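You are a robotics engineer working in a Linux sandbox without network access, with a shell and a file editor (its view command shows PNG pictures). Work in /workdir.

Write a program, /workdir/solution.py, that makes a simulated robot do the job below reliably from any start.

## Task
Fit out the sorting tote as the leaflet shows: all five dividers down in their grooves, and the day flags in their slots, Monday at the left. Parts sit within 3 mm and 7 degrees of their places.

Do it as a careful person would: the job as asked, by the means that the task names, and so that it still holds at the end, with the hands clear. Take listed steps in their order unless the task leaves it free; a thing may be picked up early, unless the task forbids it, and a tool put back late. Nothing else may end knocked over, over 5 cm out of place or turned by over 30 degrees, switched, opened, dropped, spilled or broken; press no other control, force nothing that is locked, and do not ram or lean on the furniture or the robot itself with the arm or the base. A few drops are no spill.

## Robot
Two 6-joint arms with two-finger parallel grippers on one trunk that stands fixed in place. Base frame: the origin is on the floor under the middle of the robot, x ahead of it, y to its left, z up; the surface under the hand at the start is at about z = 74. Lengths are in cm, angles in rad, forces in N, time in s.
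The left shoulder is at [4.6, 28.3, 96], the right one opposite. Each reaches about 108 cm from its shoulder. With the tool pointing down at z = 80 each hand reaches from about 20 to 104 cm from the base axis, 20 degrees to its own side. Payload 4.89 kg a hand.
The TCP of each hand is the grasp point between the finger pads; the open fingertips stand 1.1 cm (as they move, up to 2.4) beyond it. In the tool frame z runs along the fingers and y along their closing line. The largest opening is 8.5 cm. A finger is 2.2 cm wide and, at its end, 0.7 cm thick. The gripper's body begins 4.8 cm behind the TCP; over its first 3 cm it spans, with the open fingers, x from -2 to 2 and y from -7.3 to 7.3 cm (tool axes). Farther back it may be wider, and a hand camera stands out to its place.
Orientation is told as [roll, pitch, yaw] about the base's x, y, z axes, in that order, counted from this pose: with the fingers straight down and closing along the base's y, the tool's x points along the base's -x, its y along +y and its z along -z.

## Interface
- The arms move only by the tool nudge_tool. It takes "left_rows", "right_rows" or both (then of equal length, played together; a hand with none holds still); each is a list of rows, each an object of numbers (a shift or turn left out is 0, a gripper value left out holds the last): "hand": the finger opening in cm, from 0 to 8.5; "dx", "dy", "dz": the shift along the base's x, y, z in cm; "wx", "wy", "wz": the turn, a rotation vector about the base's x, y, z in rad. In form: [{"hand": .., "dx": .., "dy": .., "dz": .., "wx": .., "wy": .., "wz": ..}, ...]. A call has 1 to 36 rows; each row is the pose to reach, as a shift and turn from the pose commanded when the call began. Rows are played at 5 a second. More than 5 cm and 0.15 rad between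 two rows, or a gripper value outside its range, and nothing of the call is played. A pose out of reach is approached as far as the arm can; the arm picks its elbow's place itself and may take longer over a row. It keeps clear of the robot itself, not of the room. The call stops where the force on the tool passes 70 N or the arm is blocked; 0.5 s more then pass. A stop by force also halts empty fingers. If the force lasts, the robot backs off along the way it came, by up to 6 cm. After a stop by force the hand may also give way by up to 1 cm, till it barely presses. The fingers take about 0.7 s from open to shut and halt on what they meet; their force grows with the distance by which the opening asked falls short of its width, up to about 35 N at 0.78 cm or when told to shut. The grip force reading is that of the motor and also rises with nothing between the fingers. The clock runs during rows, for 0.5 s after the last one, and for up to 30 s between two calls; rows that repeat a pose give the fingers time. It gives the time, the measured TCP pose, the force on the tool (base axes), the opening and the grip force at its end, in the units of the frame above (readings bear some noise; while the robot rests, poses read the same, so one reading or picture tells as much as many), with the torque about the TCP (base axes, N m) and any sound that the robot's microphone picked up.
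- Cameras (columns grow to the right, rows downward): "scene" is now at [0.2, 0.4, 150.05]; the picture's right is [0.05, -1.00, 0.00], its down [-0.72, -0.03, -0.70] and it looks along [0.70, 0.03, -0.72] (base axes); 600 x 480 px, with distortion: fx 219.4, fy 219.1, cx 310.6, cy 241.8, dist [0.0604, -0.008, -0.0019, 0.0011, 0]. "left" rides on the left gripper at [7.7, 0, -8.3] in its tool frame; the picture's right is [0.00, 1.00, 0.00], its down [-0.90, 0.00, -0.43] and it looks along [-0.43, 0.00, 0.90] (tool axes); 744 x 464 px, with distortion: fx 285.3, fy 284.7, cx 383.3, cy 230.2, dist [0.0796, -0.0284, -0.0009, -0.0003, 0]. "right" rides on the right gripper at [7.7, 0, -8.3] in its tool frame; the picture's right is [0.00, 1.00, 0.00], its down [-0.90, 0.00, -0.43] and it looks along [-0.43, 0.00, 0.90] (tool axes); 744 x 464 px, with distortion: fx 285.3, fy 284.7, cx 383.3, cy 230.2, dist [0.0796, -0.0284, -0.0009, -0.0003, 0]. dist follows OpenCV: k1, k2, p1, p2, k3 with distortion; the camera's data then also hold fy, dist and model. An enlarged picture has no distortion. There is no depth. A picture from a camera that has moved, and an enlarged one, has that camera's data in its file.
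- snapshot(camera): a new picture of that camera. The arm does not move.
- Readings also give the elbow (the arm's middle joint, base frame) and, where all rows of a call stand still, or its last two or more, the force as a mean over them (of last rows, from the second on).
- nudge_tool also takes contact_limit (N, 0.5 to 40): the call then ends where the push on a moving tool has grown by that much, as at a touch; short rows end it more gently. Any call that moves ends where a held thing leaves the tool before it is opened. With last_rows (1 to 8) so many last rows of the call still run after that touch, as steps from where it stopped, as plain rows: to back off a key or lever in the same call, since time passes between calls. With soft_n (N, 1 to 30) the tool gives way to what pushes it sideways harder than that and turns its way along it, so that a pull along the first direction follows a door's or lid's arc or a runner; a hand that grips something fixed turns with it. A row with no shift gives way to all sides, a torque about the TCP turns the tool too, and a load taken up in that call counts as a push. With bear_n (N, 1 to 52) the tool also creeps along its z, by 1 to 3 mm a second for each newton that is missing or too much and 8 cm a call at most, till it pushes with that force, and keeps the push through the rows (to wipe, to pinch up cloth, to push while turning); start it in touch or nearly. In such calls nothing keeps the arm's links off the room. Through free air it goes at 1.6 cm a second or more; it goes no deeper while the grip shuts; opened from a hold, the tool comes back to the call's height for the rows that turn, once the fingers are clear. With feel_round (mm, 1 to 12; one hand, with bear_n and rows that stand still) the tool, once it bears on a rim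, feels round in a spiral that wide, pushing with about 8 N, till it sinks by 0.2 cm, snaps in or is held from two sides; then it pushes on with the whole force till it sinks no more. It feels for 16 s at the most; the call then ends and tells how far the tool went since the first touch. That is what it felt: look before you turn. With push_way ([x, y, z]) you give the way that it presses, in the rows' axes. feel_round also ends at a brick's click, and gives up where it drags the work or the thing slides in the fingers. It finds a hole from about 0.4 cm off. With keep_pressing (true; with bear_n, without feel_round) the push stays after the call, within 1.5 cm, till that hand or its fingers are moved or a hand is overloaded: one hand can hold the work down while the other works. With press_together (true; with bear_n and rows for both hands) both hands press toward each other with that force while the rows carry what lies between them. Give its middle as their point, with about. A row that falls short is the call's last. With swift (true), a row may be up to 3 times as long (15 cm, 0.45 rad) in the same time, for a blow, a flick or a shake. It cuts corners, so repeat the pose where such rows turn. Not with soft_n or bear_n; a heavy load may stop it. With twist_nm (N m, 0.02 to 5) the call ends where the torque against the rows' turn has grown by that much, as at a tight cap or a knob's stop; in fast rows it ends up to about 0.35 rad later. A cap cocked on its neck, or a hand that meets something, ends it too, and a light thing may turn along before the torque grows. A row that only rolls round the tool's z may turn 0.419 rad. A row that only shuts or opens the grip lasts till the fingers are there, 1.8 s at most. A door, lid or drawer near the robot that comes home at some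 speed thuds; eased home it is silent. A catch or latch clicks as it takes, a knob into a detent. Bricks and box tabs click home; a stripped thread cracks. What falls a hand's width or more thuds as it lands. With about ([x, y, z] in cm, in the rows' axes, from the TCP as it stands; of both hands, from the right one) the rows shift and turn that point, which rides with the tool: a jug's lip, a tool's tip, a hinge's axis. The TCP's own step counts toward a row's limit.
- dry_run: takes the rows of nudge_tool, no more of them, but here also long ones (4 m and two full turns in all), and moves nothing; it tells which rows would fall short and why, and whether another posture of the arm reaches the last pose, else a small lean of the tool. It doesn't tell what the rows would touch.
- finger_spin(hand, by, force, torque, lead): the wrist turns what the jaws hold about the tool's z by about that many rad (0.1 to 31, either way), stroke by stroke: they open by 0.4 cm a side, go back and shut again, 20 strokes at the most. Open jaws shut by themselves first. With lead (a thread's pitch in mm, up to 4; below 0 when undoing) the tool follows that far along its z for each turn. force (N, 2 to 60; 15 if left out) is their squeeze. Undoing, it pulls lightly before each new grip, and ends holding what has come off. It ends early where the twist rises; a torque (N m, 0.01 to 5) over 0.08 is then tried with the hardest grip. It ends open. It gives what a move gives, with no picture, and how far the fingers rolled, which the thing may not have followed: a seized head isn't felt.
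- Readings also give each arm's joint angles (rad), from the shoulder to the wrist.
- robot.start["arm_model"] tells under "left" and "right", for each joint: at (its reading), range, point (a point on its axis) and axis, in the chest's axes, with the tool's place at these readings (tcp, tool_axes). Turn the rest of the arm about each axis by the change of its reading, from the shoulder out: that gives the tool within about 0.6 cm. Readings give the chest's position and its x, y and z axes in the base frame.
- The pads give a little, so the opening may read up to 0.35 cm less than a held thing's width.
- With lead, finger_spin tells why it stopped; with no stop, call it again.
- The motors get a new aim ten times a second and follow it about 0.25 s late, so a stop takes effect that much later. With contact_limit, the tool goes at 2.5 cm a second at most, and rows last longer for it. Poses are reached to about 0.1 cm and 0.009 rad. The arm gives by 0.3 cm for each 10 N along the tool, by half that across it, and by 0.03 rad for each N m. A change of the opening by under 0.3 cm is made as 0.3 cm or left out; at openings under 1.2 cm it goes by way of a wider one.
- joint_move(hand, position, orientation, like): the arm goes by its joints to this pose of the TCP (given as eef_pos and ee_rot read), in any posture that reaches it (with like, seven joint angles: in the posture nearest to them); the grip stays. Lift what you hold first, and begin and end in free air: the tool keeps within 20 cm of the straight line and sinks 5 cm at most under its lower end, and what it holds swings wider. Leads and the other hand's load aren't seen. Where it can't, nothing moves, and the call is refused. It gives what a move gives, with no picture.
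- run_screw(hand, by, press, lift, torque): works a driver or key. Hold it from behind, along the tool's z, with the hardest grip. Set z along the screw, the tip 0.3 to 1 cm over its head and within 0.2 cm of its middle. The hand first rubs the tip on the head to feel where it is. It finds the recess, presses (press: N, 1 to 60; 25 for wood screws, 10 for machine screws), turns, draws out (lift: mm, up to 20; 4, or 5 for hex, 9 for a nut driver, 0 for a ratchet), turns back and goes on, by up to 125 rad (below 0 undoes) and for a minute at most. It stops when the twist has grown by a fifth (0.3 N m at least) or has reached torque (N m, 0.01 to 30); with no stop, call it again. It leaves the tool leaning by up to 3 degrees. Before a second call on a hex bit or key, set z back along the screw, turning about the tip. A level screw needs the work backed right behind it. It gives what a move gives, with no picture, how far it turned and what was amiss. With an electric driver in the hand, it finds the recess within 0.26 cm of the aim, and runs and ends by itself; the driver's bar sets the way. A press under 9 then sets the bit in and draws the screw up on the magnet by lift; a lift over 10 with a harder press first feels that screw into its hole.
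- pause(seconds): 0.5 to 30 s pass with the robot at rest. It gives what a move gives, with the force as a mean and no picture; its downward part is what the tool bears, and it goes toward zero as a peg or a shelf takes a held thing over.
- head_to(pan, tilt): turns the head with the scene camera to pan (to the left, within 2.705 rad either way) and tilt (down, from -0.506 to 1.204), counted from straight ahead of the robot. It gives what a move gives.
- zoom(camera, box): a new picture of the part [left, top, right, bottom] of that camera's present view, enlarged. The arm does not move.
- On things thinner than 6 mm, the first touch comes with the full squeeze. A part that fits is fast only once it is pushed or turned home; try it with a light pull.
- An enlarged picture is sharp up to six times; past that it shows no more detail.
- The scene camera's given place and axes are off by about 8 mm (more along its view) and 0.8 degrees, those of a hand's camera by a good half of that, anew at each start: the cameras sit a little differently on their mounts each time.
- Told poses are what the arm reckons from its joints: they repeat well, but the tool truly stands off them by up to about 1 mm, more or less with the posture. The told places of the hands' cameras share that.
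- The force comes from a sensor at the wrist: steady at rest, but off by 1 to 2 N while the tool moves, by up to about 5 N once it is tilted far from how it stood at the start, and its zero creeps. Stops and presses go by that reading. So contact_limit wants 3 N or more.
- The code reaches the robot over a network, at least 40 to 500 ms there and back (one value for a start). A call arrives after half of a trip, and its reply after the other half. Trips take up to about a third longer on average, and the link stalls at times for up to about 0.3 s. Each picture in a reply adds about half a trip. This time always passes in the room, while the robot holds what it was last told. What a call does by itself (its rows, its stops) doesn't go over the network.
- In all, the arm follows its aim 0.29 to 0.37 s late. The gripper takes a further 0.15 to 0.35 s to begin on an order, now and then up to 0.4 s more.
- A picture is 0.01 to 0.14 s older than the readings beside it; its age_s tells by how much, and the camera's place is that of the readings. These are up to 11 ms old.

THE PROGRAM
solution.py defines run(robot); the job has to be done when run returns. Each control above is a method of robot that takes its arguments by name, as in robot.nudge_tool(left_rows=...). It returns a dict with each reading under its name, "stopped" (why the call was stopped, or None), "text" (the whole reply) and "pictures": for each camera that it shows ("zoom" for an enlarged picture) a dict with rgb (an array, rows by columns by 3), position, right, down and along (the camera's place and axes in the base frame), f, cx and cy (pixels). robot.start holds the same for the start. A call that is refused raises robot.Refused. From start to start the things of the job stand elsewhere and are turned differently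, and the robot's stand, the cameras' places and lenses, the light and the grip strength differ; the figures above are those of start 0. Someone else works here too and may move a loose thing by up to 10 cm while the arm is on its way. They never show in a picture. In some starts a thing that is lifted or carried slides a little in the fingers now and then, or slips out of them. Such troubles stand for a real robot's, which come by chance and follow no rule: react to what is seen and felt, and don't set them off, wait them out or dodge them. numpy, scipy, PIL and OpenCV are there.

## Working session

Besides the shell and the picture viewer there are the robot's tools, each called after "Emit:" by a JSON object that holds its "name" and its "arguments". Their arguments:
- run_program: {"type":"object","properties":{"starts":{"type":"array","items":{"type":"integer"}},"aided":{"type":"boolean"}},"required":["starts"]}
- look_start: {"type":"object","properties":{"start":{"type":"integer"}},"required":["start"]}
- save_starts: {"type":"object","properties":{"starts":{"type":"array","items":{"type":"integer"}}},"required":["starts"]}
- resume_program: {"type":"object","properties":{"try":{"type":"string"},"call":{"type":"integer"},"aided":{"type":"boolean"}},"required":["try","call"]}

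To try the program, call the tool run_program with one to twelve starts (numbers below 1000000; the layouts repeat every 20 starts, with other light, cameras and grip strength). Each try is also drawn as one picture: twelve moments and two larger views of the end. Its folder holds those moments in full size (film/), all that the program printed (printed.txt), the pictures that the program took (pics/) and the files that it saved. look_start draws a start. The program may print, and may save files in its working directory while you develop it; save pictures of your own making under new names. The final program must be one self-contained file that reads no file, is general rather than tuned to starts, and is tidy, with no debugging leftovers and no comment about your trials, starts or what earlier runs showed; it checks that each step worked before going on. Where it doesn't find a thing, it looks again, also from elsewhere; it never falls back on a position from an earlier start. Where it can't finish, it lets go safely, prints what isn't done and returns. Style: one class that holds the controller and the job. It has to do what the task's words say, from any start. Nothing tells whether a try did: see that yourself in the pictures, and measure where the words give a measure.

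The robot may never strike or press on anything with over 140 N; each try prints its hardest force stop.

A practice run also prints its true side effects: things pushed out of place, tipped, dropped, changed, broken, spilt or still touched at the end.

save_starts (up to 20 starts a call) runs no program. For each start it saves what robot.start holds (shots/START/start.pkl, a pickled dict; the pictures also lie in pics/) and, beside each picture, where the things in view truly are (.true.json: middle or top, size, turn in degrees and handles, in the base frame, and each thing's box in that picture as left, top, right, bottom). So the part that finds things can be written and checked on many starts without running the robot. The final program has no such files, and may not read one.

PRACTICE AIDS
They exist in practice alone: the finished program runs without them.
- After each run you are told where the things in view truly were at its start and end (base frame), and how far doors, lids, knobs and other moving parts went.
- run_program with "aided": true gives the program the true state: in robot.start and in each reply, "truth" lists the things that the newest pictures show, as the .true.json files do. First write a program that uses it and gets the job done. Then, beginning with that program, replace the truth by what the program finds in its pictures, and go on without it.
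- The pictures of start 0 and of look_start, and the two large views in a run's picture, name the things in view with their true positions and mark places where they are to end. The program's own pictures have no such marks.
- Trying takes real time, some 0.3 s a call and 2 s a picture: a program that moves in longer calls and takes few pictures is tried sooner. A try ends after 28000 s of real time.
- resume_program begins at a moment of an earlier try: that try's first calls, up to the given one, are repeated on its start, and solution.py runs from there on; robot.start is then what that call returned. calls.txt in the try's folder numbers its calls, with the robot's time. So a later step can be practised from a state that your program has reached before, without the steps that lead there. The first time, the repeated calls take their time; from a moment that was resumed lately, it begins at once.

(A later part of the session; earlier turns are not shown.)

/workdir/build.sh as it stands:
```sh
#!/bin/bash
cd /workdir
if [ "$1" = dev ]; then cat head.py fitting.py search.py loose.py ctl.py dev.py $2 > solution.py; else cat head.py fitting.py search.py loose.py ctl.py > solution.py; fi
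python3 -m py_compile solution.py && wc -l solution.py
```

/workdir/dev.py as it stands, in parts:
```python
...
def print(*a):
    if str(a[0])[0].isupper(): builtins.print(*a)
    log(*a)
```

Emit:
{"name": "run_program", "arguments": {"starts": [19,11,4], "aided": true}}

```text
start 19: the program ran to its end; ended at 447 s after 188 calls; force stops 0; side effects: none; picture: runs/029_start19/film.png
truly, at the start (base frame, cm): sorting tote middle [67.2, 9.8, 76.5], turned -89.0 degrees; long divider middle [70.5, 46.4, 77.8], turned -9.0 degrees; short divider middle [69.9, 42.5, 77.8], turned -9.0 degrees; short divider middle [69.3, 38.5, 77.8], turned -9.0 degrees; short divider middle [68.7, 34.6, 77.8], turned -9.0 degrees; short divider middle [68.0, 30.6, 77.8], turned -9.0 degrees; red day flag middle [66.7, -17.3, 77.0], turned -96.0 degrees; orange day flag middle [58.4, -19.5, 77.0], turned -96.0 degrees; yellow day flag middle [66.0, -23.5, 77.0], turned -96.0 degrees; green day flag middle [57.7, -25.7, 77.0], turned -96.0 degrees; purple day flag middle [59.1, -13.4, 77.0], turned -96.0 degrees; divider stand middle [69.3, 38.5, 75.2], turned -99.0 degrees; leaflet middle [86.7, 8.0, 88.2], turned -90.0 degrees; flag stand middle [62.4, -20.0, 75.1], turned -96.0 degrees; return label middle [55.9, -44.5, 81.5], turned -90.0 degrees; label feeder middle [59.9, -44.5, 77.7], turned -90.0 degrees
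truly, at the end (base frame, cm): sorting tote middle [67.2, 9.8, 76.5], turned -90.0 degrees; long divider middle [70.5, 46.4, 77.8], turned -9.0 degrees; short divider middle [69.9, 42.5, 77.8], turned -9.0 degrees; short divider middle [69.3, 38.5, 77.8], turned -9.0 degrees; short divider middle [68.7, 34.6, 77.8], turned -9.0 degrees; short divider middle [68.0, 30.6, 77.8], turned -9.0 degrees; red day flag middle [74.3, 22.3, 79.7], turned -89.0 degrees; orange day flag middle [74.4, 16.0, 79.7], turned -90.0 degrees; yellow day flag middle [66.0, -23.5, 77.0], turned -96.0 degrees; green day flag middle [57.7, -25.7, 77.0], turned -96.0 degrees; purple day flag middle [59.1, -13.4, 77.0], turned -96.0 degrees; return label middle [55.9, -44.5, 81.5], turned -90.0 degrees; label feeder middle [59.9, -44.5, 77.7], turned -90.0 degrees; charger box middle [43.3, -44.5, 75.0], turned -94.0 degrees; brown mailer left inner wall middle [42.3, -57.5, 74.1], turned to 0.0 degrees (shut 90.0, open 0.0); earphone box middle [33.3, -44.5, 74.9], turned -87.0 degrees
truly, parts that move: brown mailer left inner wall turns from 90 (shut) to 0 (open) degrees: 0 at the start, 0 to 0 on the way, 0 at the end
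reg drop12 assign-left takel stray(e0.1,t90/90,z75.9) taker0.8 takel0.8 over True
org assign-right taker balk nostray assign-right taker True
Not done: long divider, short divider 1, short divider 2, short divider 3, short divider 4, yellow flag, green flag, purple flag
real 594

start 11: the program ran to its end; ended at 470 s after 243 calls; force stops 0; side effects: none; picture: runs/029_start11/film.png
truly, at the start (base frame, cm): sorting tote middle [70.5, 4.0, 76.5], turned -81.0 degrees; long divider middle [75.8, 43.0, 77.8], turned -8.0 degrees; short divider middle [75.2, 39.0, 77.8], turned -8.0 degrees; short divider middle [74.7, 35.0, 77.8], turned -8.0 degrees; short divider middle [74.2, 31.1, 77.8], turned -8.0 degrees; short divider middle [73.6, 27.1, 77.8], turned -8.0 degrees; red day flag middle [72.4, -21.5, 77.0], turned -97.0 degrees; orange day flag middle [64.1, -23.5, 77.0], turned -97.0 degrees; yellow day flag middle [71.6, -27.7, 77.0], turned -97.0 degrees; green day flag middle [63.3, -29.7, 77.0], turned -97.0 degrees; purple day flag middle [64.9, -17.4, 77.0], turned -97.0 degrees; divider stand middle [74.7, 35.0, 75.2], turned -98.0 degrees; leaflet middle [91.7, 3.0, 88.2], turned -90.0 degrees; flag stand middle [68.0, -24.1, 75.1], turned -97.0 degrees; return label middle [60.9, -49.5, 81.5], turned -90.0 degrees
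truly, at the end (base frame, cm): sorting tote middle [70.5, 4.0, 76.5], turned -81.0 degrees; long divider middle [75.8, 43.0, 77.8], turned -8.0 degrees; short divider middle [75.2, 39.0, 77.8], turned -8.0 degrees; short divider middle [74.7, 35.0, 77.8], turned -8.0 degrees; short divider middle [74.2, 31.1, 77.8], turned -8.0 degrees; short divider middle [73.6, 27.1, 77.8], turned -8.0 degrees; red day flag middle [75.7, 17.4, 79.7], turned 99.0 degrees; orange day flag middle [76.6, 11.3, 79.7], turned -81.0 degrees; yellow day flag middle [71.6, -27.7, 77.0], turned -97.0 degrees; green day flag middle [63.3, -29.7, 77.0], turned -97.0 degrees; purple day flag middle [64.9, -17.4, 77.0], turned -97.0 degrees; return label middle [60.9, -49.5, 81.5], turned -90.0 degrees; charger box middle [48.3, -49.5, 75.0], turned -94.0 degrees; earphone box middle [38.3, -49.5, 74.9], turned -87.0 degrees; folded orange t-shirt middle [48.4, 62.7, 77.0], turned -89.0 degrees; label feeder middle [64.9, -49.5, 77.7], turned -90.0 degrees
truly, parts that move: brown mailer left inner wall turns from 90 (shut) to 0 (open) degrees: 0 at the start, 0 to 0 on the way, 0 at the end
reg drop12 assign-right-lean taker0.8 stray(e0.1,t1/1,z76.1) drag stray(e0.1,t90/90,z74.4) taker3.8 takel over True
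org assign-right taker balk nostray assign-right taker True
Not done: long divider, short divider 1, short divider 2, short divider 3, short divider 4, yellow flag, green flag, purple flag
real 619

start 4: the program ran to its end; ended at 685 s after 335 calls; force stops 0; side effects: none; picture: runs/029_start4/film.png
truly, at the start (base frame, cm): sorting tote middle [58.7, 3.0, 76.5], turned -84.0 degrees; long divider middle [64.3, 43.0, 77.8], turned -8.0 degrees; short divider middle [63.8, 39.0, 77.8], turned -8.0 degrees; short divider middle [63.2, 35.1, 77.8], turned -8.0 degrees; short divider middle [62.7, 31.1, 77.8], turned -8.0 degrees; short divider middle [62.2, 27.1, 77.8], turned -8.0 degrees; red day flag middle [67.8, -24.4, 77.0], turned -88.0 degrees; orange day flag middle [59.9, -27.8, 77.0], turned -88.0 degrees; yellow day flag middle [68.0, -30.6, 77.0], turned -88.0 degrees; green day flag middle [60.2, -34.0, 77.0], turned -88.0 degrees; purple day flag middle [59.7, -21.6, 77.0], turned -88.0 degrees; flag stand middle [63.9, -27.6, 75.1], turned -88.0 degrees; divider stand middle [63.2, 35.1, 75.2], turned -98.0 degrees; leaflet middle [79.0, 0.6, 88.2], turned -91.0 degrees; return label middle [50.9, -49.5, 81.5], turned -90.0 degrees; label feeder middle [54.9, -49.5, 77.7], turned -90.0 degrees
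truly, at the end (base frame, cm): sorting tote middle [58.7, 3.0, 76.5], turned -84.0 degrees; long divider middle [64.3, 43.0, 77.8], turned -8.0 degrees; short divider middle [63.8, 39.0, 77.8], turned -8.0 degrees; short divider middle [63.2, 35.1, 77.8], turned -8.0 degrees; short divider middle [62.7, 31.1, 77.8], turned -8.0 degrees; short divider middle [62.2, 27.1, 77.8], turned -8.0 degrees; red day flag middle [64.7, 16.0, 79.7], turned -84.0 degrees; orange day flag middle [65.3, 9.9, 79.7], turned -84.0 degrees; yellow day flag middle [68.0, -30.6, 77.0], turned -88.0 degrees; green day flag middle [60.2, -34.0, 77.0], turned -88.0 degrees; purple day flag middle [59.7, -21.6, 77.0], turned -88.0 degrees; return label middle [50.9, -49.5, 81.5], turned -90.0 degrees; label feeder middle [54.9, -49.5, 77.7], turned -90.0 degrees; charger box middle [38.3, -49.5, 75.0], turned -94.0 degrees; folded orange t-shirt middle [38.4, 62.7, 77.0], turned -89.0 degrees; divider stand middle [63.2, 35.1, 75.2], turned -98.0 degrees
truly, parts that move: brown mailer left inner wall turns from 90 (shut) to 0 (open) degrees: 0 at the start, 0 to 0 on the way, 0 at the end
reg drop10 assign-right taker stray(e0.3,t1/0,z78.4) drag stray(e0.2,t90/90,z74.4) drag stray(e0.1,t90/90,z74.4) drag stray(e0.1,t90/90,z74.4) taker3.8 takel over True
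org assign-right taker balk nostray assign-right taker True
Not done: long divider, short divider 1, short divider 2, short divider 3, short divider 4, yellow flag, green flag, purple flag
real 921
```

```bash
cd /workdir && ls runs/029_start11/pics/*.png | tail -8; python3 - <<'EOF'
from PIL import Image
import glob
P=sorted(glob.glob('runs/029_start11/pics/*.png'))
ims=[Image.open(p).convert('RGB') for p in P[-3:]]
W=sum(i.width for i in ims[:2]); 
o=Image.new('RGB',(W,max(i.height for i in ims[:2])))
x=0
for i in ims[:2]: o.paste(i,(x,0)); x+=i.width
o.save('v/flip.png'); print(P[-3:],o.size)
EOF
```

```text
runs/029_start11/pics/248_right.png
runs/029_start11/pics/250_zoom.png
runs/029_start11/pics/252_right.png
runs/029_start11/pics/254_right.png
runs/029_start11/pics/259_right.png
runs/029_start11/pics/268_right.png
runs/029_start11/pics/269_zoom.png
runs/029_start11/pics/270_zoom.png
['runs/029_start11/pics/268_right.png', 'runs/029_start11/pics/269_zoom.png', 'runs/029_start11/pics/270_zoom.png'] (1344, 479)
```

View /workdir/v/flip.png

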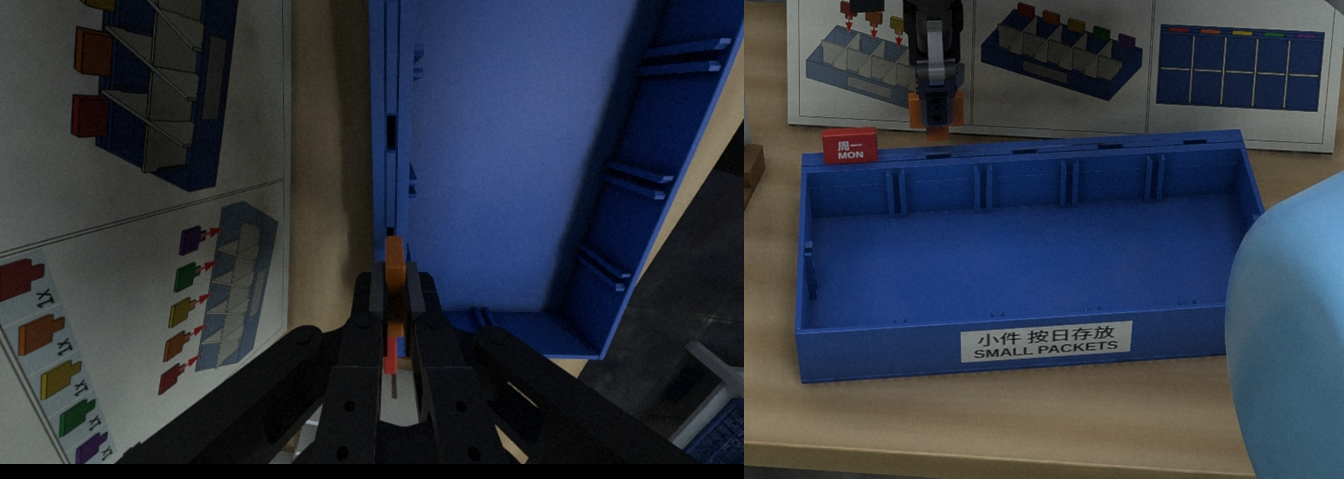

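```bash
cd /workdir && ./build.sh && cp solution.py clean_030.py && awk 'length>120' solution.py | wc -l && (python3 -m pyflakes solution.py 2>&1 | head -3); grep -n "open(\|pickle\|truth\|log(" solution.py; diff clean_024.py solution.py | grep '^[<>]' | wc -l
```

```text
1210 solution.py
0
python3.13: No module named pyflakes
173:        red, blue = np.log(rgb[..., 0] / rgb[..., 1]), np.log(rgb[..., 2] / rgb[..., 1])
322:    red, blue = np.log(rgb[:, 0] / rgb[:, 1]), np.log(rgb[:, 2] / rgb[:, 1])
377:    return np.array([shown, np.log(rgb[..., 2] + 0.02)])
49
```

Emit:
{"name": "run_program", "arguments": {"starts": [340,341,342,343,344,345,346,347,348,349]}}

```text
start 340: the program ran to its end; ended at 584 s after 341 calls; force stops 0; side effects: none; picture: runs/030_start340/film.png
truly, at the start (base frame, cm): sorting tote middle [70.7, -1.7, 76.5], turned -91.0 degrees; long divider middle [73.9, 37.3, 77.8], turned -11.0 degrees; short divider middle [73.1, 33.4, 77.8], turned -11.0 degrees; short divider middle [72.3, 29.5, 77.8], turned -11.0 degrees; short divider middle [71.6, 25.6, 77.8], turned -11.0 degrees; short divider middle [70.8, 21.6, 77.8], turned -11.0 degrees; red day flag middle [70.3, -29.2, 77.0], turned -93.0 degrees; orange day flag middle [62.2, -31.8, 77.0], turned -93.0 degrees; yellow day flag middle [70.0, -35.4, 77.0], turned -93.0 degrees; green day flag middle [61.8, -38.0, 77.0], turned -93.0 degrees; purple day flag middle [62.5, -25.6, 77.0], turned -93.0 degrees; divider stand middle [72.3, 29.5, 75.2], turned -101.0 degrees; flag stand middle [66.2, -32.0, 75.1], turned -93.0 degrees; return label middle [60.9, -54.5, 81.5], turned -90.0 degrees; label feeder middle [64.9, -54.5, 77.7], turned -90.0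 degrees; folded orange t-shirt middle [48.3, 57.7, 77.0], turned -89.0 degrees
truly, at the end (base frame, cm): sorting tote middle [69.8, -1.5, 76.5], turned -91.0 degrees; long divider middle [69.0, -1.4, 77.4], turned -91.0 degrees; short divider middle [69.2, 7.9, 77.4], turned -1.0 degrees; short divider middle [69.0, 1.7, 77.4], turned -1.0 degrees; short divider middle [68.9, -4.5, 77.4], turned -1.0 degrees; short divider middle [68.9, -10.8, 77.4], turned -1.0 degrees; red day flag middle [77.3, 10.8, 79.7], turned -91.0 degrees; orange day flag middle [77.1, 4.6, 79.7], turned -91.0 degrees; yellow day flag middle [77.1, -1.6, 79.7], turned -91.0 degrees; green day flag middle [76.9, -7.7, 79.7], turned -91.0 degrees; purple day flag middle [76.8, -14.0, 79.7], turned -91.0 degrees; return label middle [60.9, -54.5, 81.5], turned -90.0 degrees; folded orange t-shirt middle [48.3, 57.7, 77.0], turned -89.0 degrees; charger box middle [48.3, -54.5, 75.0], turned -94.0 degrees; folded orange t-shirt middle [48.9, 58.3, 75.0], turned -91.0 degrees; earphone box middle [38.3, -54.5, 74.9], turned -87.0 degrees
The tote is fitted out.

start 341: the program ran to its end; ended at 647 s after 355 calls; force stops 0; side effects: none; picture: runs/030_start341/film.png
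truly, at the start (base frame, cm): sorting tote middle [64.9, 5.1, 76.5], turned -95.0 degrees; long divider middle [77.6, 44.0, 77.8], turned 1.0 degrees; short divider middle [77.7, 40.0, 77.8], turned 1.0 degrees; short divider middle [77.7, 36.0, 77.8], turned 1.0 degrees; short divider middle [77.8, 32.0, 77.8], turned 1.0 degrees; short divider middle [77.8, 28.0, 77.8], turned 1.0 degrees; red day flag middle [61.8, -19.9, 77.0], turned -91.0 degrees; orange day flag middle [53.8, -22.8, 77.0], turned -91.0 degrees; yellow day flag middle [61.7, -26.1, 77.0], turned -91.0 degrees; green day flag middle [53.6, -29.0, 77.0], turned -91.0 degrees; purple day flag middle [53.9, -16.6, 77.0], turned -91.0 degrees; flag stand middle [57.8, -22.9, 75.1], turned -91.0 degrees; leaflet middle [85.0, 3.4, 88.2], turned -91.0 degrees; return label middle [55.9, -49.5, 81.5], turned -90.0 degrees; label feeder middle [59.9, -49.5, 77.7], turned -90.0 degrees
truly, at the end (base frame, cm): sorting tote middle [64.3, 5.4, 76.5], turned -96.0 degrees; long divider middle [63.5, 5.4, 77.4], turned -96.0 degrees; short divider middle [64.4, 14.7, 77.4], turned -6.0 degrees; short divider middle [63.8, 8.5, 77.4], turned -6.0 degrees; short divider middle [62.6, -3.8, 77.4], turned -6.0 degrees; short divider middle [63.1, 2.3, 77.4], turned -5.0 degrees; red day flag middle [72.7, 17.0, 79.7], turned -96.0 degrees; orange day flag middle [72.1, 10.8, 79.7], turned -96.0 degrees; yellow day flag middle [71.5, 4.6, 79.7], turned -96.0 degrees; green day flag middle [70.8, -1.6, 79.7], turned -96.0 degrees; purple day flag middle [70.2, -7.7, 79.7], turned -96.0 degrees; return label middle [55.9, -49.5, 81.5], turned -90.0 degrees; label feeder middle [59.9, -49.5, 77.7], turned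 -90.0 degrees; charger box middle [43.3, -49.5, 75.0], turned -94.0 degrees; folded orange t-shirt middle [43.4, 62.7, 77.0], turned -89.0 degrees; earphone box middle [33.3, -49.5, 74.9], turned -87.0 degrees
The tote is fitted out.

start 342: the program ran to its end; ended at 836 s after 385 calls; force stops 0; side effects: none; picture: runs/030_start342/film.png
truly, at the start (base frame, cm): sorting tote middle [62.2, 9.1, 76.5], turned -97.0 degrees; long divider middle [68.9, 49.2, 77.8], turned 1.0 degrees; short divider middle [68.9, 45.2, 77.8], turned 1.0 degrees; short divider middle [69.0, 41.2, 77.8], turned 1.0 degrees; short divider middle [69.1, 37.2, 77.8], turned 1.0 degrees; short divider middle [69.2, 33.2, 77.8], turned 1.0 degrees; red day flag middle [69.7, -19.3, 77.0], turned -94.0 degrees; orange day flag middle [61.5, -21.8, 77.0], turned -94.0 degrees; yellow day flag middle [69.3, -25.5, 77.0], turned -94.0 degrees; green day flag middle [61.1, -28.0, 77.0], turned -94.0 degrees; purple day flag middle [62.0, -15.7, 77.0], turned -94.0 degrees; divider stand middle [69.0, 41.2, 75.2], turned -89.0 degrees; flag stand middle [65.5, -22.1, 75.1], turned -94.0 degrees; return label middle [50.9, -44.5, 81.5], turned -90.0 degrees; label feeder middle [54.9, -44.5, 77.7], turned -90.0 degrees; leaflet middle [81.7, 8.0, 88.2], turned -90.0 degrees
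truly, at the end (base frame, cm): sorting tote middle [61.6, 9.3, 76.5], turned -97.0 degrees; long divider middle [60.8, 9.4, 77.4], turned 83.0 degrees; short divider middle [62.0, 18.6, 77.4], turned -7.0 degrees; short divider middle [61.2, 12.4, 77.4], turned -7.0 degrees; short divider middle [59.7, 0.1, 77.4], turned -7.0 degrees; short divider middle [60.4, 6.3, 77.4], turned -7.0 degrees; red day flag middle [70.3, 20.7, 79.7], turned -97.0 degrees; orange day flag middle [69.6, 14.5, 79.7], turned -97.0 degrees; yellow day flag middle [68.8, 8.4, 79.7], turned -97.0 degrees; green day flag middle [68.0, 2.2, 79.7], turned -97.0 degrees; purple day flag middle [67.3, -3.9, 79.7], turned -97.0 degrees; return label middle [50.9, -44.5, 81.5], turned -90.0 degrees; label feeder middle [54.9, -44.5, 77.7], turned -90.0 degrees; charger box middle [38.3, -44.5, 75.0], turned -94.0 degrees; brown mailer left inner wall middle [37.3, -57.5, 74.1], turned to 0.0 degrees (shut 90.0, open 0.0); brown mailer left wall top middle [37.3, -61.1, 74.1], turned to 0.0 degrees (shut 90.0, open 0.0)
truly, parts that move: brown mailer left inner wall turns from 90 (shut) to 0 (open) degrees: 0 at the start, 0 to 0 on the way, 0 at the end; brown mailer left wall top turns from 90 (shut) to 0 (open) degrees: 0 at the start, 0 to 0 on the way, 0 at the end
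The tote is fitted out.

start 343: the program ran to its end; ended at 731 s after 341 calls; force stops 0; side effects: none; picture: runs/030_start343/film.png
truly, at the start (base frame, cm): sorting tote middle [64.8, -1.2, 76.5], turned -89.0 degrees; long divider middle [70.4, 37.4, 77.8], turned -2.0 degrees; short divider middle [70.2, 33.4, 77.8], turned -2.0 degrees; short divider middle [70.1, 29.4, 77.8], turned -2.0 degrees; short divider middle [69.9, 25.4, 77.8], turned -2.0 degrees; short divider middle [69.8, 21.4, 77.8], turned -2.0 degrees; red day flag middle [65.3, -25.5, 77.0], turned -59.0 degrees; orange day flag middle [60.0, -32.3, 77.0], turned -59.0 degrees; yellow day flag middle [68.5, -30.8, 77.0], turned -59.0 degrees; green day flag middle [63.2, -37.6, 77.0], turned -59.0 degrees; purple day flag middle [56.8, -27.0, 77.0], turned -59.0 degrees; flag stand middle [63.5, -30.2, 75.1], turned -59.0 degrees; divider stand middle [70.1, 29.4, 75.2], turned -92.0 degrees; return label middle [55.9, -54.5, 81.5], turned -90.0 degrees; leaflet middle [85.7, -9.9, 88.2], turned -89.0 degrees; label feeder middle [59.9, -54.5, 77.7], turned -90.0 degrees
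truly, at the end (base frame, cm): sorting tote middle [64.1, -1.0, 76.5], turned -89.0 degrees; long divider middle [63.3, -1.0, 77.4], turned -89.0 degrees; short divider middle [63.2, 8.3, 77.4], turned 1.0 degrees; short divider middle [63.5, -10.3, 77.4], turned 1.0 degrees; short divider middle [63.3, 2.1, 77.4], turned 1.0 degrees; short divider middle [63.4, -4.1, 77.4], turned 1.0 degrees; red day flag middle [71.1, 11.5, 79.7], turned -88.0 degrees; orange day flag middle [71.2, 5.3, 79.7], turned -89.0 degrees; yellow day flag middle [71.4, -0.8, 79.7], turned -89.0 degrees; green day flag middle [71.5, -7.0, 79.7], turned -89.0 degrees; purple day flag middle [71.6, -13.3, 79.7], turned -89.0 degrees; return label middle [55.9, -54.5, 81.5], turned -90.0 degrees; folded orange t-shirt middle [43.4, 57.7, 77.0], turned -89.0 degrees; label feeder middle [59.9, -54.5, 77.7], turned -90.0 degrees; charger box middle [43.3, -54.5, 75.0], turned -94.0 degrees; folded orange t-shirt middle [43.9, 58.2, 75.0], turned -91.0 degrees
The tote is fitted out.

start 344: the program ran to its end; ended at 675 s after 366 calls; force stops 0; side effects: none; picture: runs/030_start344/film.png
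truly, at the start (base frame, cm): sorting tote middle [58.7, 3.0, 76.5], turned -84.0 degrees; long divider middle [64.3, 43.0, 77.8], turned -7.0 degrees; short divider middle [63.7, 39.1, 77.8], turned -7.0 degrees; short divider middle [63.2, 35.1, 77.8], turned -7.0 degrees; short divider middle [62.7, 31.1, 77.8], turned -7.0 degrees; short divider middle [62.2, 27.2, 77.8], turned -7.0 degrees; red day flag middle [67.8, -24.4, 77.0], turned -88.0 degrees; orange day flag middle [59.9, -27.8, 77.0], turned -88.0 degrees; yellow day flag middle [68.1, -30.6, 77.0], turned -88.0 degrees; green day flag middle [60.2, -34.0, 77.0], turned -88.0 degrees; purple day flag middle [59.7, -21.6, 77.0], turned -88.0 degrees; flag stand middle [63.9, -27.6, 75.1], turned -88.0 degrees; return label middle [50.9, -49.5, 81.5], turned -90.0 degrees; label feeder middle [54.9, -49.5, 77.7], turned -90.0 degrees; divider stand middle [63.2, 35.1, 75.2], turned -97.0 degrees; leaflet middle [79.0, 0.7, 88.2], turned -91.0 degrees
truly, at the end (base frame, cm): sorting tote middle [57.9, 3.2, 76.5], turned -84.0 degrees; long divider middle [57.1, 3.1, 77.4], turned -84.0 degrees; short divider middle [56.2, 12.4, 77.4], turned 5.0 degrees; short divider middle [56.8, 6.2, 77.4], turned 6.0 degrees; short divider middle [58.0, -6.1, 77.4], turned 6.0 degrees; short divider middle [57.4, 0.1, 77.4], turned 6.0 degrees; red day flag middle [63.9, 16.3, 79.7], turned -84.0 degrees; orange day flag middle [64.5, 10.1, 79.7], turned -84.0 degrees; yellow day flag middle [65.1, 3.9, 79.7], turned -84.0 degrees; green day flag middle [65.7, -2.2, 79.7], turned -84.0 degrees; purple day flag middle [66.4, -8.4, 79.7], turned -85.0 degrees; return label middle [50.9, -49.5, 81.5], turned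 -90.0 degrees; label feeder middle [54.9, -49.5, 77.7], turned -90.0 degrees; charger box middle [38.3, -49.5, 75.0], turned -94.0 degrees; folded orange t-shirt middle [38.3, 62.7, 77.0], turned -89.0 degrees; divider stand middle [63.2, 35.1, 75.2], turned -97.0 degrees
The tote is fitted out.

start 345: the program ran to its end; ended at 604 s after 345 calls; force stops 0; side effects: none; picture: runs/030_start345/film.png
truly, at the start (base frame, cm): sorting tote middle [56.3, 5.7, 76.5], turned -87.0 degrees; long divider middle [66.1, 44.6, 77.8], turned -5.0 degrees; short divider middle [65.8, 40.6, 77.8], turned -5.0 degrees; short divider middle [65.4, 36.6, 77.8], turned -5.0 degrees; short divider middle [65.0, 32.6, 77.8], turned -5.0 degrees; short divider middle [64.6, 28.6, 77.8], turned -5.0 degrees; red day flag middle [61.3, -21.1, 77.0], turned -59.0 degrees; orange day flag middle [56.0, -27.9, 77.0], turned -59.0 degrees; yellow day flag middle [64.5, -26.4, 77.0], turned -59.0 degrees; green day flag middle [59.2, -33.2, 77.0], turned -59.0 degrees; purple day flag middle [52.8, -22.5, 77.0], turned -59.0 degrees; flag stand middle [59.4, -25.8, 75.1], turned -59.0 degrees; return label middle [50.9, -49.5, 81.5], turned -90.0 degrees; label feeder middle [54.9, -49.5, 77.7], turned -90.0 degrees; divider stand middle [65.4, 36.6, 75.2], turned -95.0 degrees; leaflet middle [79.9, -4.2, 88.2], turned -85.0 degrees
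truly, at the end (base frame, cm): sorting tote middle [55.5, 5.9, 76.5], turned -87.0 degrees; long divider middle [54.7, 5.9, 77.4], turned -88.0 degrees; short divider middle [54.6, 9.0, 77.4], turned 2.0 degrees; short divider middle [55.1, -3.4, 77.4], turned 3.0 degrees; short divider middle [54.9, 2.8, 77.4], turned 3.0 degrees; short divider middle [54.3, 15.2, 77.4], turned 2.0 degrees; red day flag middle [62.2, 18.6, 79.7], turned -87.0 degrees; orange day flag middle [62.5, 12.5, 79.7], turned -87.0 degrees; yellow day flag middle [62.8, 6.2, 79.7], turned -87.0 degrees; green day flag middle [63.0, 0.1, 79.7], turned -87.0 degrees; purple day flag middle [63.3, -6.1, 79.7], turned -87.0 degrees; return label middle [50.9, -49.5, 81.5], turned -90.0 degrees; label feeder middle [54.9, -49.5, 77.7], turned -90.0 degrees; charger box middle [38.3, -49.5, 75.0], turned -94.0 degrees; folded orange t-shirt middle [38.4, 62.7, 77.0], turned -89.0 degrees; folded orange t-shirt middle [38.9, 63.2, 75.0], turned -91.0 degrees
truly, parts that move: brown mailer left inner wall turns from 90 (shut) to 0 (open) degrees: 0 at the start, 0 to 0 on the way, 0 at the end
The tote is fitted out.

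start 346: the program ran to its end; ended at 294 s after 102 calls; force stops 0; side effects: none; picture: runs/030_start346/film.png
truly, at the start (base frame, cm): sorting tote middle [68.3, -11.3, 76.5], turned -98.0 degrees; long divider middle [73.1, 27.5, 77.8], turned 0.0 degrees; short divider middle [73.1, 23.5, 77.8], turned 0.0 degrees; short divider middle [73.1, 19.5, 77.8], turned 0.0 degrees; short divider middle [73.1, 15.5, 77.8], turned 0.0 degrees; short divider middle [73.0, 11.5, 77.8], turned 0.0 degrees; red day flag middle [75.6, -35.6, 77.0], turned -71.0 degrees; orange day flag middle [69.1, -41.2, 77.0], turned -71.0 degrees; yellow day flag middle [77.6, -41.5, 77.0], turned -71.0 degrees; green day flag middle [71.1, -47.0, 77.0], turned -71.0 degrees; purple day flag middle [67.0, -35.4, 77.0], turned -71.0 degrees; divider stand middle [73.1, 19.5, 75.2], turned -90.0 degrees; return label middle [60.9, -64.5, 81.5], turned -90.0 degrees; flag stand middle [72.8, -39.9, 75.1], turned -71.0 degrees; charger box middle [48.3, -64.5, 75.0], turned -94.0 degrees; earphone box middle [38.3, -64.5, 74.9], turned -87.0 degrees
truly, at the end (base frame, cm): sorting tote middle [68.3, -11.3, 76.5], turned -98.0 degrees; long divider middle [73.1, 27.5, 77.8], turned 0.0 degrees; short divider middle [73.1, 23.5, 77.8], turned 0.0 degrees; short divider middle [73.1, 19.5, 77.8], turned 0.0 degrees; short divider middle [73.1, 15.5, 77.8], turned 0.0 degrees; short divider middle [73.0, 11.5, 77.8], turned 0.0 degrees; red day flag middle [75.6, -35.6, 77.0], turned -71.0 degrees; orange day flag middle [69.1, -41.2, 77.0], turned -71.0 degrees; yellow day flag middle [77.6, -41.5, 77.0], turned -71.0 degrees; green day flag middle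 [71.1, -47.0, 77.0], turned -71.0 degrees; purple day flag middle [67.0, -35.4, 77.0], turned -71.0 degrees; folded orange t-shirt middle [48.3, 47.7, 77.0], turned -89.0 degrees; folded orange t-shirt middle [48.9, 48.3, 75.0], turned -91.0 degrees; return label middle [60.9, -64.5, 81.5], turned -90.0 degrees; charger box middle [48.3, -64.5, 75.0], turned -94.0 degrees; earphone box middle [38.3, -64.5, 74.9], turned -87.0 degrees
The tote was not found.
Not done: long divider, short divider 1, short divider 2, short divider 3, short divider 4, red flag, orange flag, yellow flag, green flag, purple flag

start 347: the program ran to its end; ended at 602 s after 341 calls; force stops 0; side effects: none; picture: runs/030_start347/film.png
truly, at the start (base frame, cm): sorting tote middle [68.9, -4.6, 76.5], turned -104.0 degrees; long divider middle [75.2, 35.0, 77.8], turned 0.0 degrees; short divider middle [75.2, 31.0, 77.8], turned 0.0 degrees; short divider middle [75.2, 27.0, 77.8], turned 0.0 degrees; short divider middle [75.1, 23.0, 77.8], turned 0.0 degrees; short divider middle [75.1, 19.0, 77.8], turned 0.0 degrees; red day flag middle [79.5, -31.0, 77.0], turned -94.0 degrees; orange day flag middle [71.3, -33.6, 77.0], turned -94.0 degrees; yellow day flag middle [79.1, -37.2, 77.0], turned -94.0 degrees; green day flag middle [70.9, -39.8, 77.0], turned -94.0 degrees; purple day flag middle [71.7, -27.4, 77.0], turned -94.0 degrees; divider stand middle [75.2, 27.0, 75.2], turned -90.0 degrees; flag stand middle [75.3, -33.9, 75.1], turned -94.0 degrees; return label middle [60.9, -59.5, 81.5], turned -90.0 degrees; folded orange t-shirt middle [48.3, 52.7, 77.0], turned -89.0 degrees; folded orange t-shirt middle [48.9, 53.3, 75.0], turned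 -91.0 degrees
truly, at the end (base frame, cm): sorting tote middle [68.4, -4.2, 76.5], turned -104.0 degrees; long divider middle [67.7, -4.0, 77.4], turned -104.0 degrees; short divider middle [68.4, -1.0, 77.4], turned -14.0 degrees; short divider middle [66.9, -7.0, 77.4], turned -14.0 degrees; short divider middle [69.9, 5.0, 77.4], turned -14.0 degrees; short divider middle [65.4, -13.1, 77.4], turned -14.0 degrees; red day flag middle [78.3, 6.1, 79.7], turned -104.0 degrees; orange day flag middle [76.9, 0.1, 79.7], turned -104.0 degrees; yellow day flag middle [75.4, -6.0, 79.7], turned -104.0 degrees; green day flag middle [73.9, -11.9, 79.7], turned -104.0 degrees; purple day flag middle [72.5, -18.0, 79.7], turned -104.0 degrees; folded orange t-shirt middle [48.3, 52.7, 77.0], turned -89.0 degrees; folded orange t-shirt middle [48.9, 53.3, 75.0], turned -91.0 degrees; return label middle [60.9, -59.5, 81.5], turned -90.0 degrees; charger box middle [48.3, -59.5, 75.0], turned -94.0 degrees; earphone box middle [38.3, -59.5, 74.9], turned -87.0 degrees
The tote is fitted out.

start 348: the program ran to its end; ended at 674 s after 341 calls; force stops 0; side effects: none; picture: runs/030_start348/film.png
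truly, at the start (base frame, cm): sorting tote middle [64.9, -6.6, 76.5], turned -92.0 degrees; long divider middle [68.3, 29.3, 77.8], turned -1.0 degrees; short divider middle [68.2, 25.3, 77.8], turned -1.0 degrees; short divider middle [68.1, 21.3, 77.8], turned -1.0 degrees; short divider middle [68.0, 17.3, 77.8], turned -1.0 degrees; short divider middle [67.9, 13.3, 77.8], turned -1.0 degrees; red day flag middle [64.7, -34.3, 77.0], turned -95.0 degrees; orange day flag middle [56.5, -36.7, 77.0], turned -95.0 degrees; yellow day flag middle [64.2, -40.5, 77.0], turned -95.0 degrees; green day flag middle [56.0, -42.9, 77.0], turned -95.0 degrees; purple day flag middle [57.0, -30.6, 77.0], turned -95.0 degrees; return label middle [55.9, -59.5, 81.5], turned -90.0 degrees; label feeder middle [59.9, -59.5, 77.7], turned -90.0 degrees; flag stand middle [60.5, -37.1, 75.1], turned -95.0 degrees; divider stand middle [68.1, 21.3, 75.2], turned -91.0 degrees; leaflet middle [85.9, -0.4, 88.2], turned -91.0 degrees
truly, at the end (base frame, cm): sorting tote middle [64.3, -6.3, 76.5], turned -92.0 degrees; long divider middle [63.5, -6.3, 77.4], turned -92.0 degrees; short divider middle [63.2, -15.6, 77.4], turned -2.0 degrees; short divider middle [63.8, 3.0, 77.4], turned -2.0 degrees; short divider middle [63.6, -3.2, 77.4], turned -2.0 degrees; short divider middle [63.4, -9.4, 77.4], turned -2.0 degrees; red day flag middle [71.9, 5.8, 79.7], turned -91.0 degrees; orange day flag middle [71.7, -0.3, 79.7], turned -91.0 degrees; yellow day flag middle [71.5, -6.5, 79.7], turned -92.0 degrees; green day flag middle [71.3, -12.8, 79.7], turned -92.0 degrees; purple day flag middle [71.1, -18.9, 79.7], turned -92.0 degrees; return label middle [55.9, -59.5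, 81.5], turned -90.0 degrees; folded orange t-shirt middle [43.3, 52.7, 77.0], turned -89.0 degrees; folded orange t-shirt middle [43.9, 53.3, 75.0], turned -91.0 degrees; label feeder middle [59.9, -59.5, 77.7], turned -90.0 degrees; charger box middle [43.3, -59.5, 75.0], turned -94.0 degrees
The tote is fitted out.

start 349: the program ran to its end; ended at 586 s after 341 calls; force stops 0; side effects: none; picture: runs/030_start349/film.png
truly, at the start (base frame, cm): sorting tote middle [59.5, 5.1, 76.5], turned -81.0 degrees; long divider middle [67.8, 44.6, 77.8], turned -4.0 degrees; short divider middle [67.6, 40.6, 77.8], turned -4.0 degrees; short divider middle [67.3, 36.6, 77.8], turned -4.0 degrees; short divider middle [67.0, 32.6, 77.8], turned -4.0 degrees; short divider middle [66.8, 28.6, 77.8], turned -4.0 degrees; red day flag middle [61.2, -23.1, 77.0], turned -110.0 degrees; orange day flag middle [52.6, -23.3, 77.0], turned -110.0 degrees; yellow day flag middle [59.1, -29.0, 77.0], turned -110.0 degrees; green day flag middle [50.5, -29.2, 77.0], turned -110.0 degrees; purple day flag middle [54.7, -17.5, 77.0], turned -110.0 degrees; flag stand middle [56.3, -24.7, 75.1], turned -110.0 degrees; divider stand middle [67.3, 36.6, 75.2], turned -94.0 degrees; return label middle [50.9, -49.5, 81.5], turned -90.0 degrees; leaflet middle [81.7, 3.0, 88.2], turned -90.0 degrees; label feeder middle [54.9, -49.5, 77.7], turned -90.0 degrees
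truly, at the end (base frame, cm): sorting tote middle [58.7, 5.2, 76.5], turned -81.0 degrees; long divider middle [57.9, 5.0, 77.4], turned -81.0 degrees; short divider middle [56.4, 14.2, 77.4], turned 9.0 degrees; short divider middle [57.4, 8.1, 77.4], turned 9.0 degrees; short divider middle [59.3, -4.2, 77.4], turned 9.0 degrees; short divider middle [58.4, 1.9, 77.4], turned 9.0 degrees; red day flag middle [63.9, 18.5, 79.7], turned -81.0 degrees; orange day flag middle [64.8, 12.4, 79.7], turned -81.0 degrees; yellow day flag middle [65.8, 6.3, 79.7], turned -81.0 degrees; green day flag middle [66.8, 0.2, 79.7], turned -81.0 degrees; purple day flag middle [67.8, -5.9, 79.7], turned -81.0 degrees; return label middle [50.9, -49.5, 81.5], turned -90.0 degrees; label feeder middle [54.9, -49.5, 77.7], turned -90.0 degrees; charger box middle [38.3, -49.5, 75.0], turned -94.0 degrees; folded orange t-shirt middle [38.4, 62.7, 77.0], turned -89.0 degrees; folded orange t-shirt middle [38.9, 63.2, 75.0], turned -91.0 degrees
The tote is fitted out.
```

```bash
cd /workdir && ls runs/030_start346/pics/*.png | xargs -n1 basename | tr '\n' ' '; python3 - <<'EOF'
from PIL import Image
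import glob
P=sorted(glob.glob('runs/030_start346/pics/*.png'))[:12]
o=Image.new('RGB',(4*372,3*240))
for k,p in enumerate(P): o.paste(Image.open(p).convert('RGB').resize((372,240)),(k%4*372,k//4*240))
o.save('v/m.jpg',quality=88)
EOF
cat fitting.py
```

```text
000_left.png 000_right.png 000_scene.png 004_zoom.png 006_right.png 009_right.png 012_right.png 015_right.png 018_right.png 021_zoom.png 024_left.png 027_left.png 030_left.png 033_left.png 036_left.png 041_right.png 045_right.png 048_right.png 051_right.png 054_right.png 056_right.png 060_zoom.png 063_left.png 065_left.png 068_left.png 070_left.png 073_left.png 077_left.png 081_right.png 084_right.png 086_right.png 089_right.png 091_right.png 094_zoom.png 096_left.png 099_left.png 101_left.png 103_left.png 106_left.png 109_zoom.png 111_right.png 113_right.png 116_right.png 118_right.png 120_right.png 123_zoom.png 125_left.png 127_left.png 130_left.png 132_left.png 134_left.png 
def body(kind, colour, pose, give, faint=False):
    """A thing to be fitted; `give` tells how far its pose may be off, along and about its axes.

    With `faint` it may lie before its own colour, so a mere step in brightness also counts as its edge.
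    """
    return {"kind": kind, "colour": colour, "pose": pose, "give": np.array(give, float), "faint": faint}


def best_of(things):
    return max(things, key=lambda thing: thing["seen"] * thing["share"])


def outline(view, camera, thing, others):
    """Points of a thing's outline that a camera should see, their pixels and outward directions."""
    points, one, two = EDGES[thing["kind"]]
    to_camera = inv(camera) @ thing["pose"]
    eye = inv(to_camera)[:3, 3]
    keep = (((eye - points) * one).sum(1) > 0) != (((eye - points) * two).sum(1) > 0)
    if thing["kind"] == "tote":
        keep &= points[:, 2] > 0.1
    points, along, out = points[keep], np.cross(one, two)[keep], (one + two)[keep]
    outside = points + 0.03 * out
    across = np.cross(along, points - eye)
    across *= np.sign((across * out).sum(1, keepdims=True)) / norm(across, axis=1, keepdims=True)
    points = points + ROUNDING.get(thing["kind"], 0) * (across - out)
    pixels = project(view, apply(to_camera, points))
    keep = in_picture(view, pixels, 4)
    keep &= ~ray_hits(BOXES[thing["kind"]], eye, outside, np.inf)
    for pose, boxes in others:
        there = inv(pose) @ thing["pose"]
        keep &= ~ray_hits(boxes, apply(there, eye), apply(there, points), 1.0)
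    points, along, out, pixels = points[keep], along[keep], out[keep], pixels[keep]
    tangent = project(view, apply(to_camera, points + 0.02 * along)) - pixels
    normal = tangent[:, ::-1] * (1, -1) / (norm(tangent, axis=1, keepdims=True) + 1e-9)
    outward = project(view, apply(to_camera, points + 0.02 * out)) - pixels
    return points, pixels, normal * np.sign((normal * outward).sum(1, keepdims=True))


def find_edges(view, thing, pixels, normals, reach):
    """How far along each normal a thing's colour ends, in pixels; NaN where it does not within reach."""
    colour, span = thing["colour"], np.ceil(reach.max()) + 5
    steps = np.arange(-span, span + 0.1, 0.5)
    lines = pixels[:, None] + steps[:, None] * normals[:, None]
    sideways = normals[:, None, ::-1] * (1, -1)
    profile = sum(sample(view["rgb"], lines + k * sideways, cv2.INTER_CUBIC) for k in (-1, 0, 1)) / 3
    # The tote's edge is a change of hue; brightness alone would also answer to the leaflet behind it.
    signal = profile - (colour == "blue") * profile.mean(2, keepdims=True)
    slope = norm(gaussian_filter1d(signal, 1.8, axis=1, order=1), axis=2)
    like = likeness(gaussian_filter1d(profile, 1.2, axis=1), colour)
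    inner, outer = np.roll(like, 5, axis=1), np.roll(like, -5, axis=1)
    fall = np.maximum(inner - outer, 0.3 * inner * thing["faint"] * (slope > 0.014))
    before, after = np.roll(slope, 1, axis=1), np.roll(slope, -1, axis=1)
    allowed = (slope >= before) & (slope > after) & (fall > 0.25) & (slope > 0.008)
    allowed &= (abs(steps) <= reach[:, None]) & in_picture(view, lines, 3)
    score = allowed * fall * np.sqrt(slope) * (1 - 0.5 * (steps / reach[:, None]) ** 2)
    best = (np.arange(len(pixels)), score.argmax(1))
    bend = before[best] - 2 * slope[best] + after[best] - 1e-9
    return np.where(score[best] > 0, steps[best[1]] + 0.25 * (before - after)[best] / bend, np.nan)


def fit_outlines(views, things, reach, others=(), calibrate=False):
    """Moves things, and the cameras as far as they may be off, till the outlines lie on the edges.

    Each thing gets its new "pose", the pose's "spread", the number of outline points "seen" on an
    edge, their "share" of those in view and the "span" of its length that they cover. Returns the
    correction of the cameras' common mount.
    """
    stations = sorted({view["station"] for view in views})
    give = np.concatenate(
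        [thing["give"] for thing in things]
        + [next(view["give"] for view in views if view["station"] == name) for name in stations]
        + [np.array([1, 1, 1, 0.03, 0.03, 0.03]) * calibrate]) + 1e-6
    change = np.zeros(len(give))
    first = [thing["pose"] for thing in things]

    def moved(block):
        return frame(change[6 * block:6 * block + 3], change[6 * block + 3:6 * block + 6])

    mount = len(things) + len(stations)
    for width in [*np.geomspace(reach, min(reach, 0.05), 6), 0.03]:
        slopes, notes = [np.zeros((0, len(give)))], [np.zeros((0, 6))]
        for view, (index, thing) in itertools.product(views, enumerate(things)):
            station = len(things) + stations.index(view["station"])
            camera = view["pose"] @ moved(station) @ moved(mount)
            hiding = [(t["pose"], BOXES[t["kind"]]) for t in things if t is not thing]
            points, pixels, normals = outline(view, camera, thing, [*hiding, *others, *view["hands"]])
            if len(points) == 0:
                continue
            to_camera = inv(camera) @ thing["pose"]
            local = apply(to_camera, points)
            scale = view["f"] / local[:, 2]
            window = np.clip(width * scale, 2.0, 90)
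            pull = np.stack([((project(view, local + 1e-3 * axis) - pixels) * normals).sum(1) * 1e3
                             for axis in np.eye(3)], 1)
            slope = np.zeros((len(points), len(give)))
            own = pull @ to_camera[:3, :3]
            slope[:, 6 * index:6 * index + 6] = np.c_[own, np.cross(points, own)]
            for block in (station, mount):
                slope[:, 6 * block:6 * block + 6] = -np.c_[pull, np.cross(local, pull)]
            slopes.append(slope)
            notes.append(np.stack(np.broadcast_arrays(
                find_edges(view, thing, pixels, normals, window), np.hypot(0.4, 0.012 * scale),
                window, index, view["judge"], points[:, 0]), 1))
        misses, blur, search, owner, judge, place = np.concatenate(notes).T
        found = np.isfinite(misses)
        slopes, step = np.concatenate(slopes)[found], np.zeros(len(give))
        for tolerance in (0.5, 0.3, 0.2, 0.15, 0.15):
            rest = misses[found] - slopes @ step
            soft = np.maximum(tolerance * search[found], blur[found])
            weight = 1 / (1 + (rest / soft) ** 2) ** 2 / (1.5 * soft) ** 2
            hessian = slopes.T @ (weight[:, None] * slopes) + np.diag(give ** -2.0)
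            step = np.linalg.solve(hessian, slopes.T @ (weight * misses[found]) - change / give ** 2)
        change += step
        for index, thing in enumerate(things):
            thing["pose"] = first[index] @ moved(index)
    good = np.zeros(len(misses), bool)
    good[found] = abs(misses[found] - slopes @ step) < 2.5 * blur[found]
    for view in views:
        view["fitted"] = view["pose"] @ moved(len(things) + stations.index(view["station"])) @ moved(mount)
    spread = np.sqrt(np.diag(inv(hessian)))
    for index, thing in enumerate(things):
        own, length = owner == index, np.ptp(EDGES[thing["kind"]][0][:, 0])
        thing["seen"] = int((good * own * judge).sum())
        thing["share"] = thing["seen"] / max((own * judge).sum(), 1)
        thing["span"] = np.mean(np.histogram(place[good & own] / length, 10, (-0.5, 0.5))[0] > 1)
        thing["spread"] = spread[6 * index:6 * index + 6]
    return moved(mount)
```

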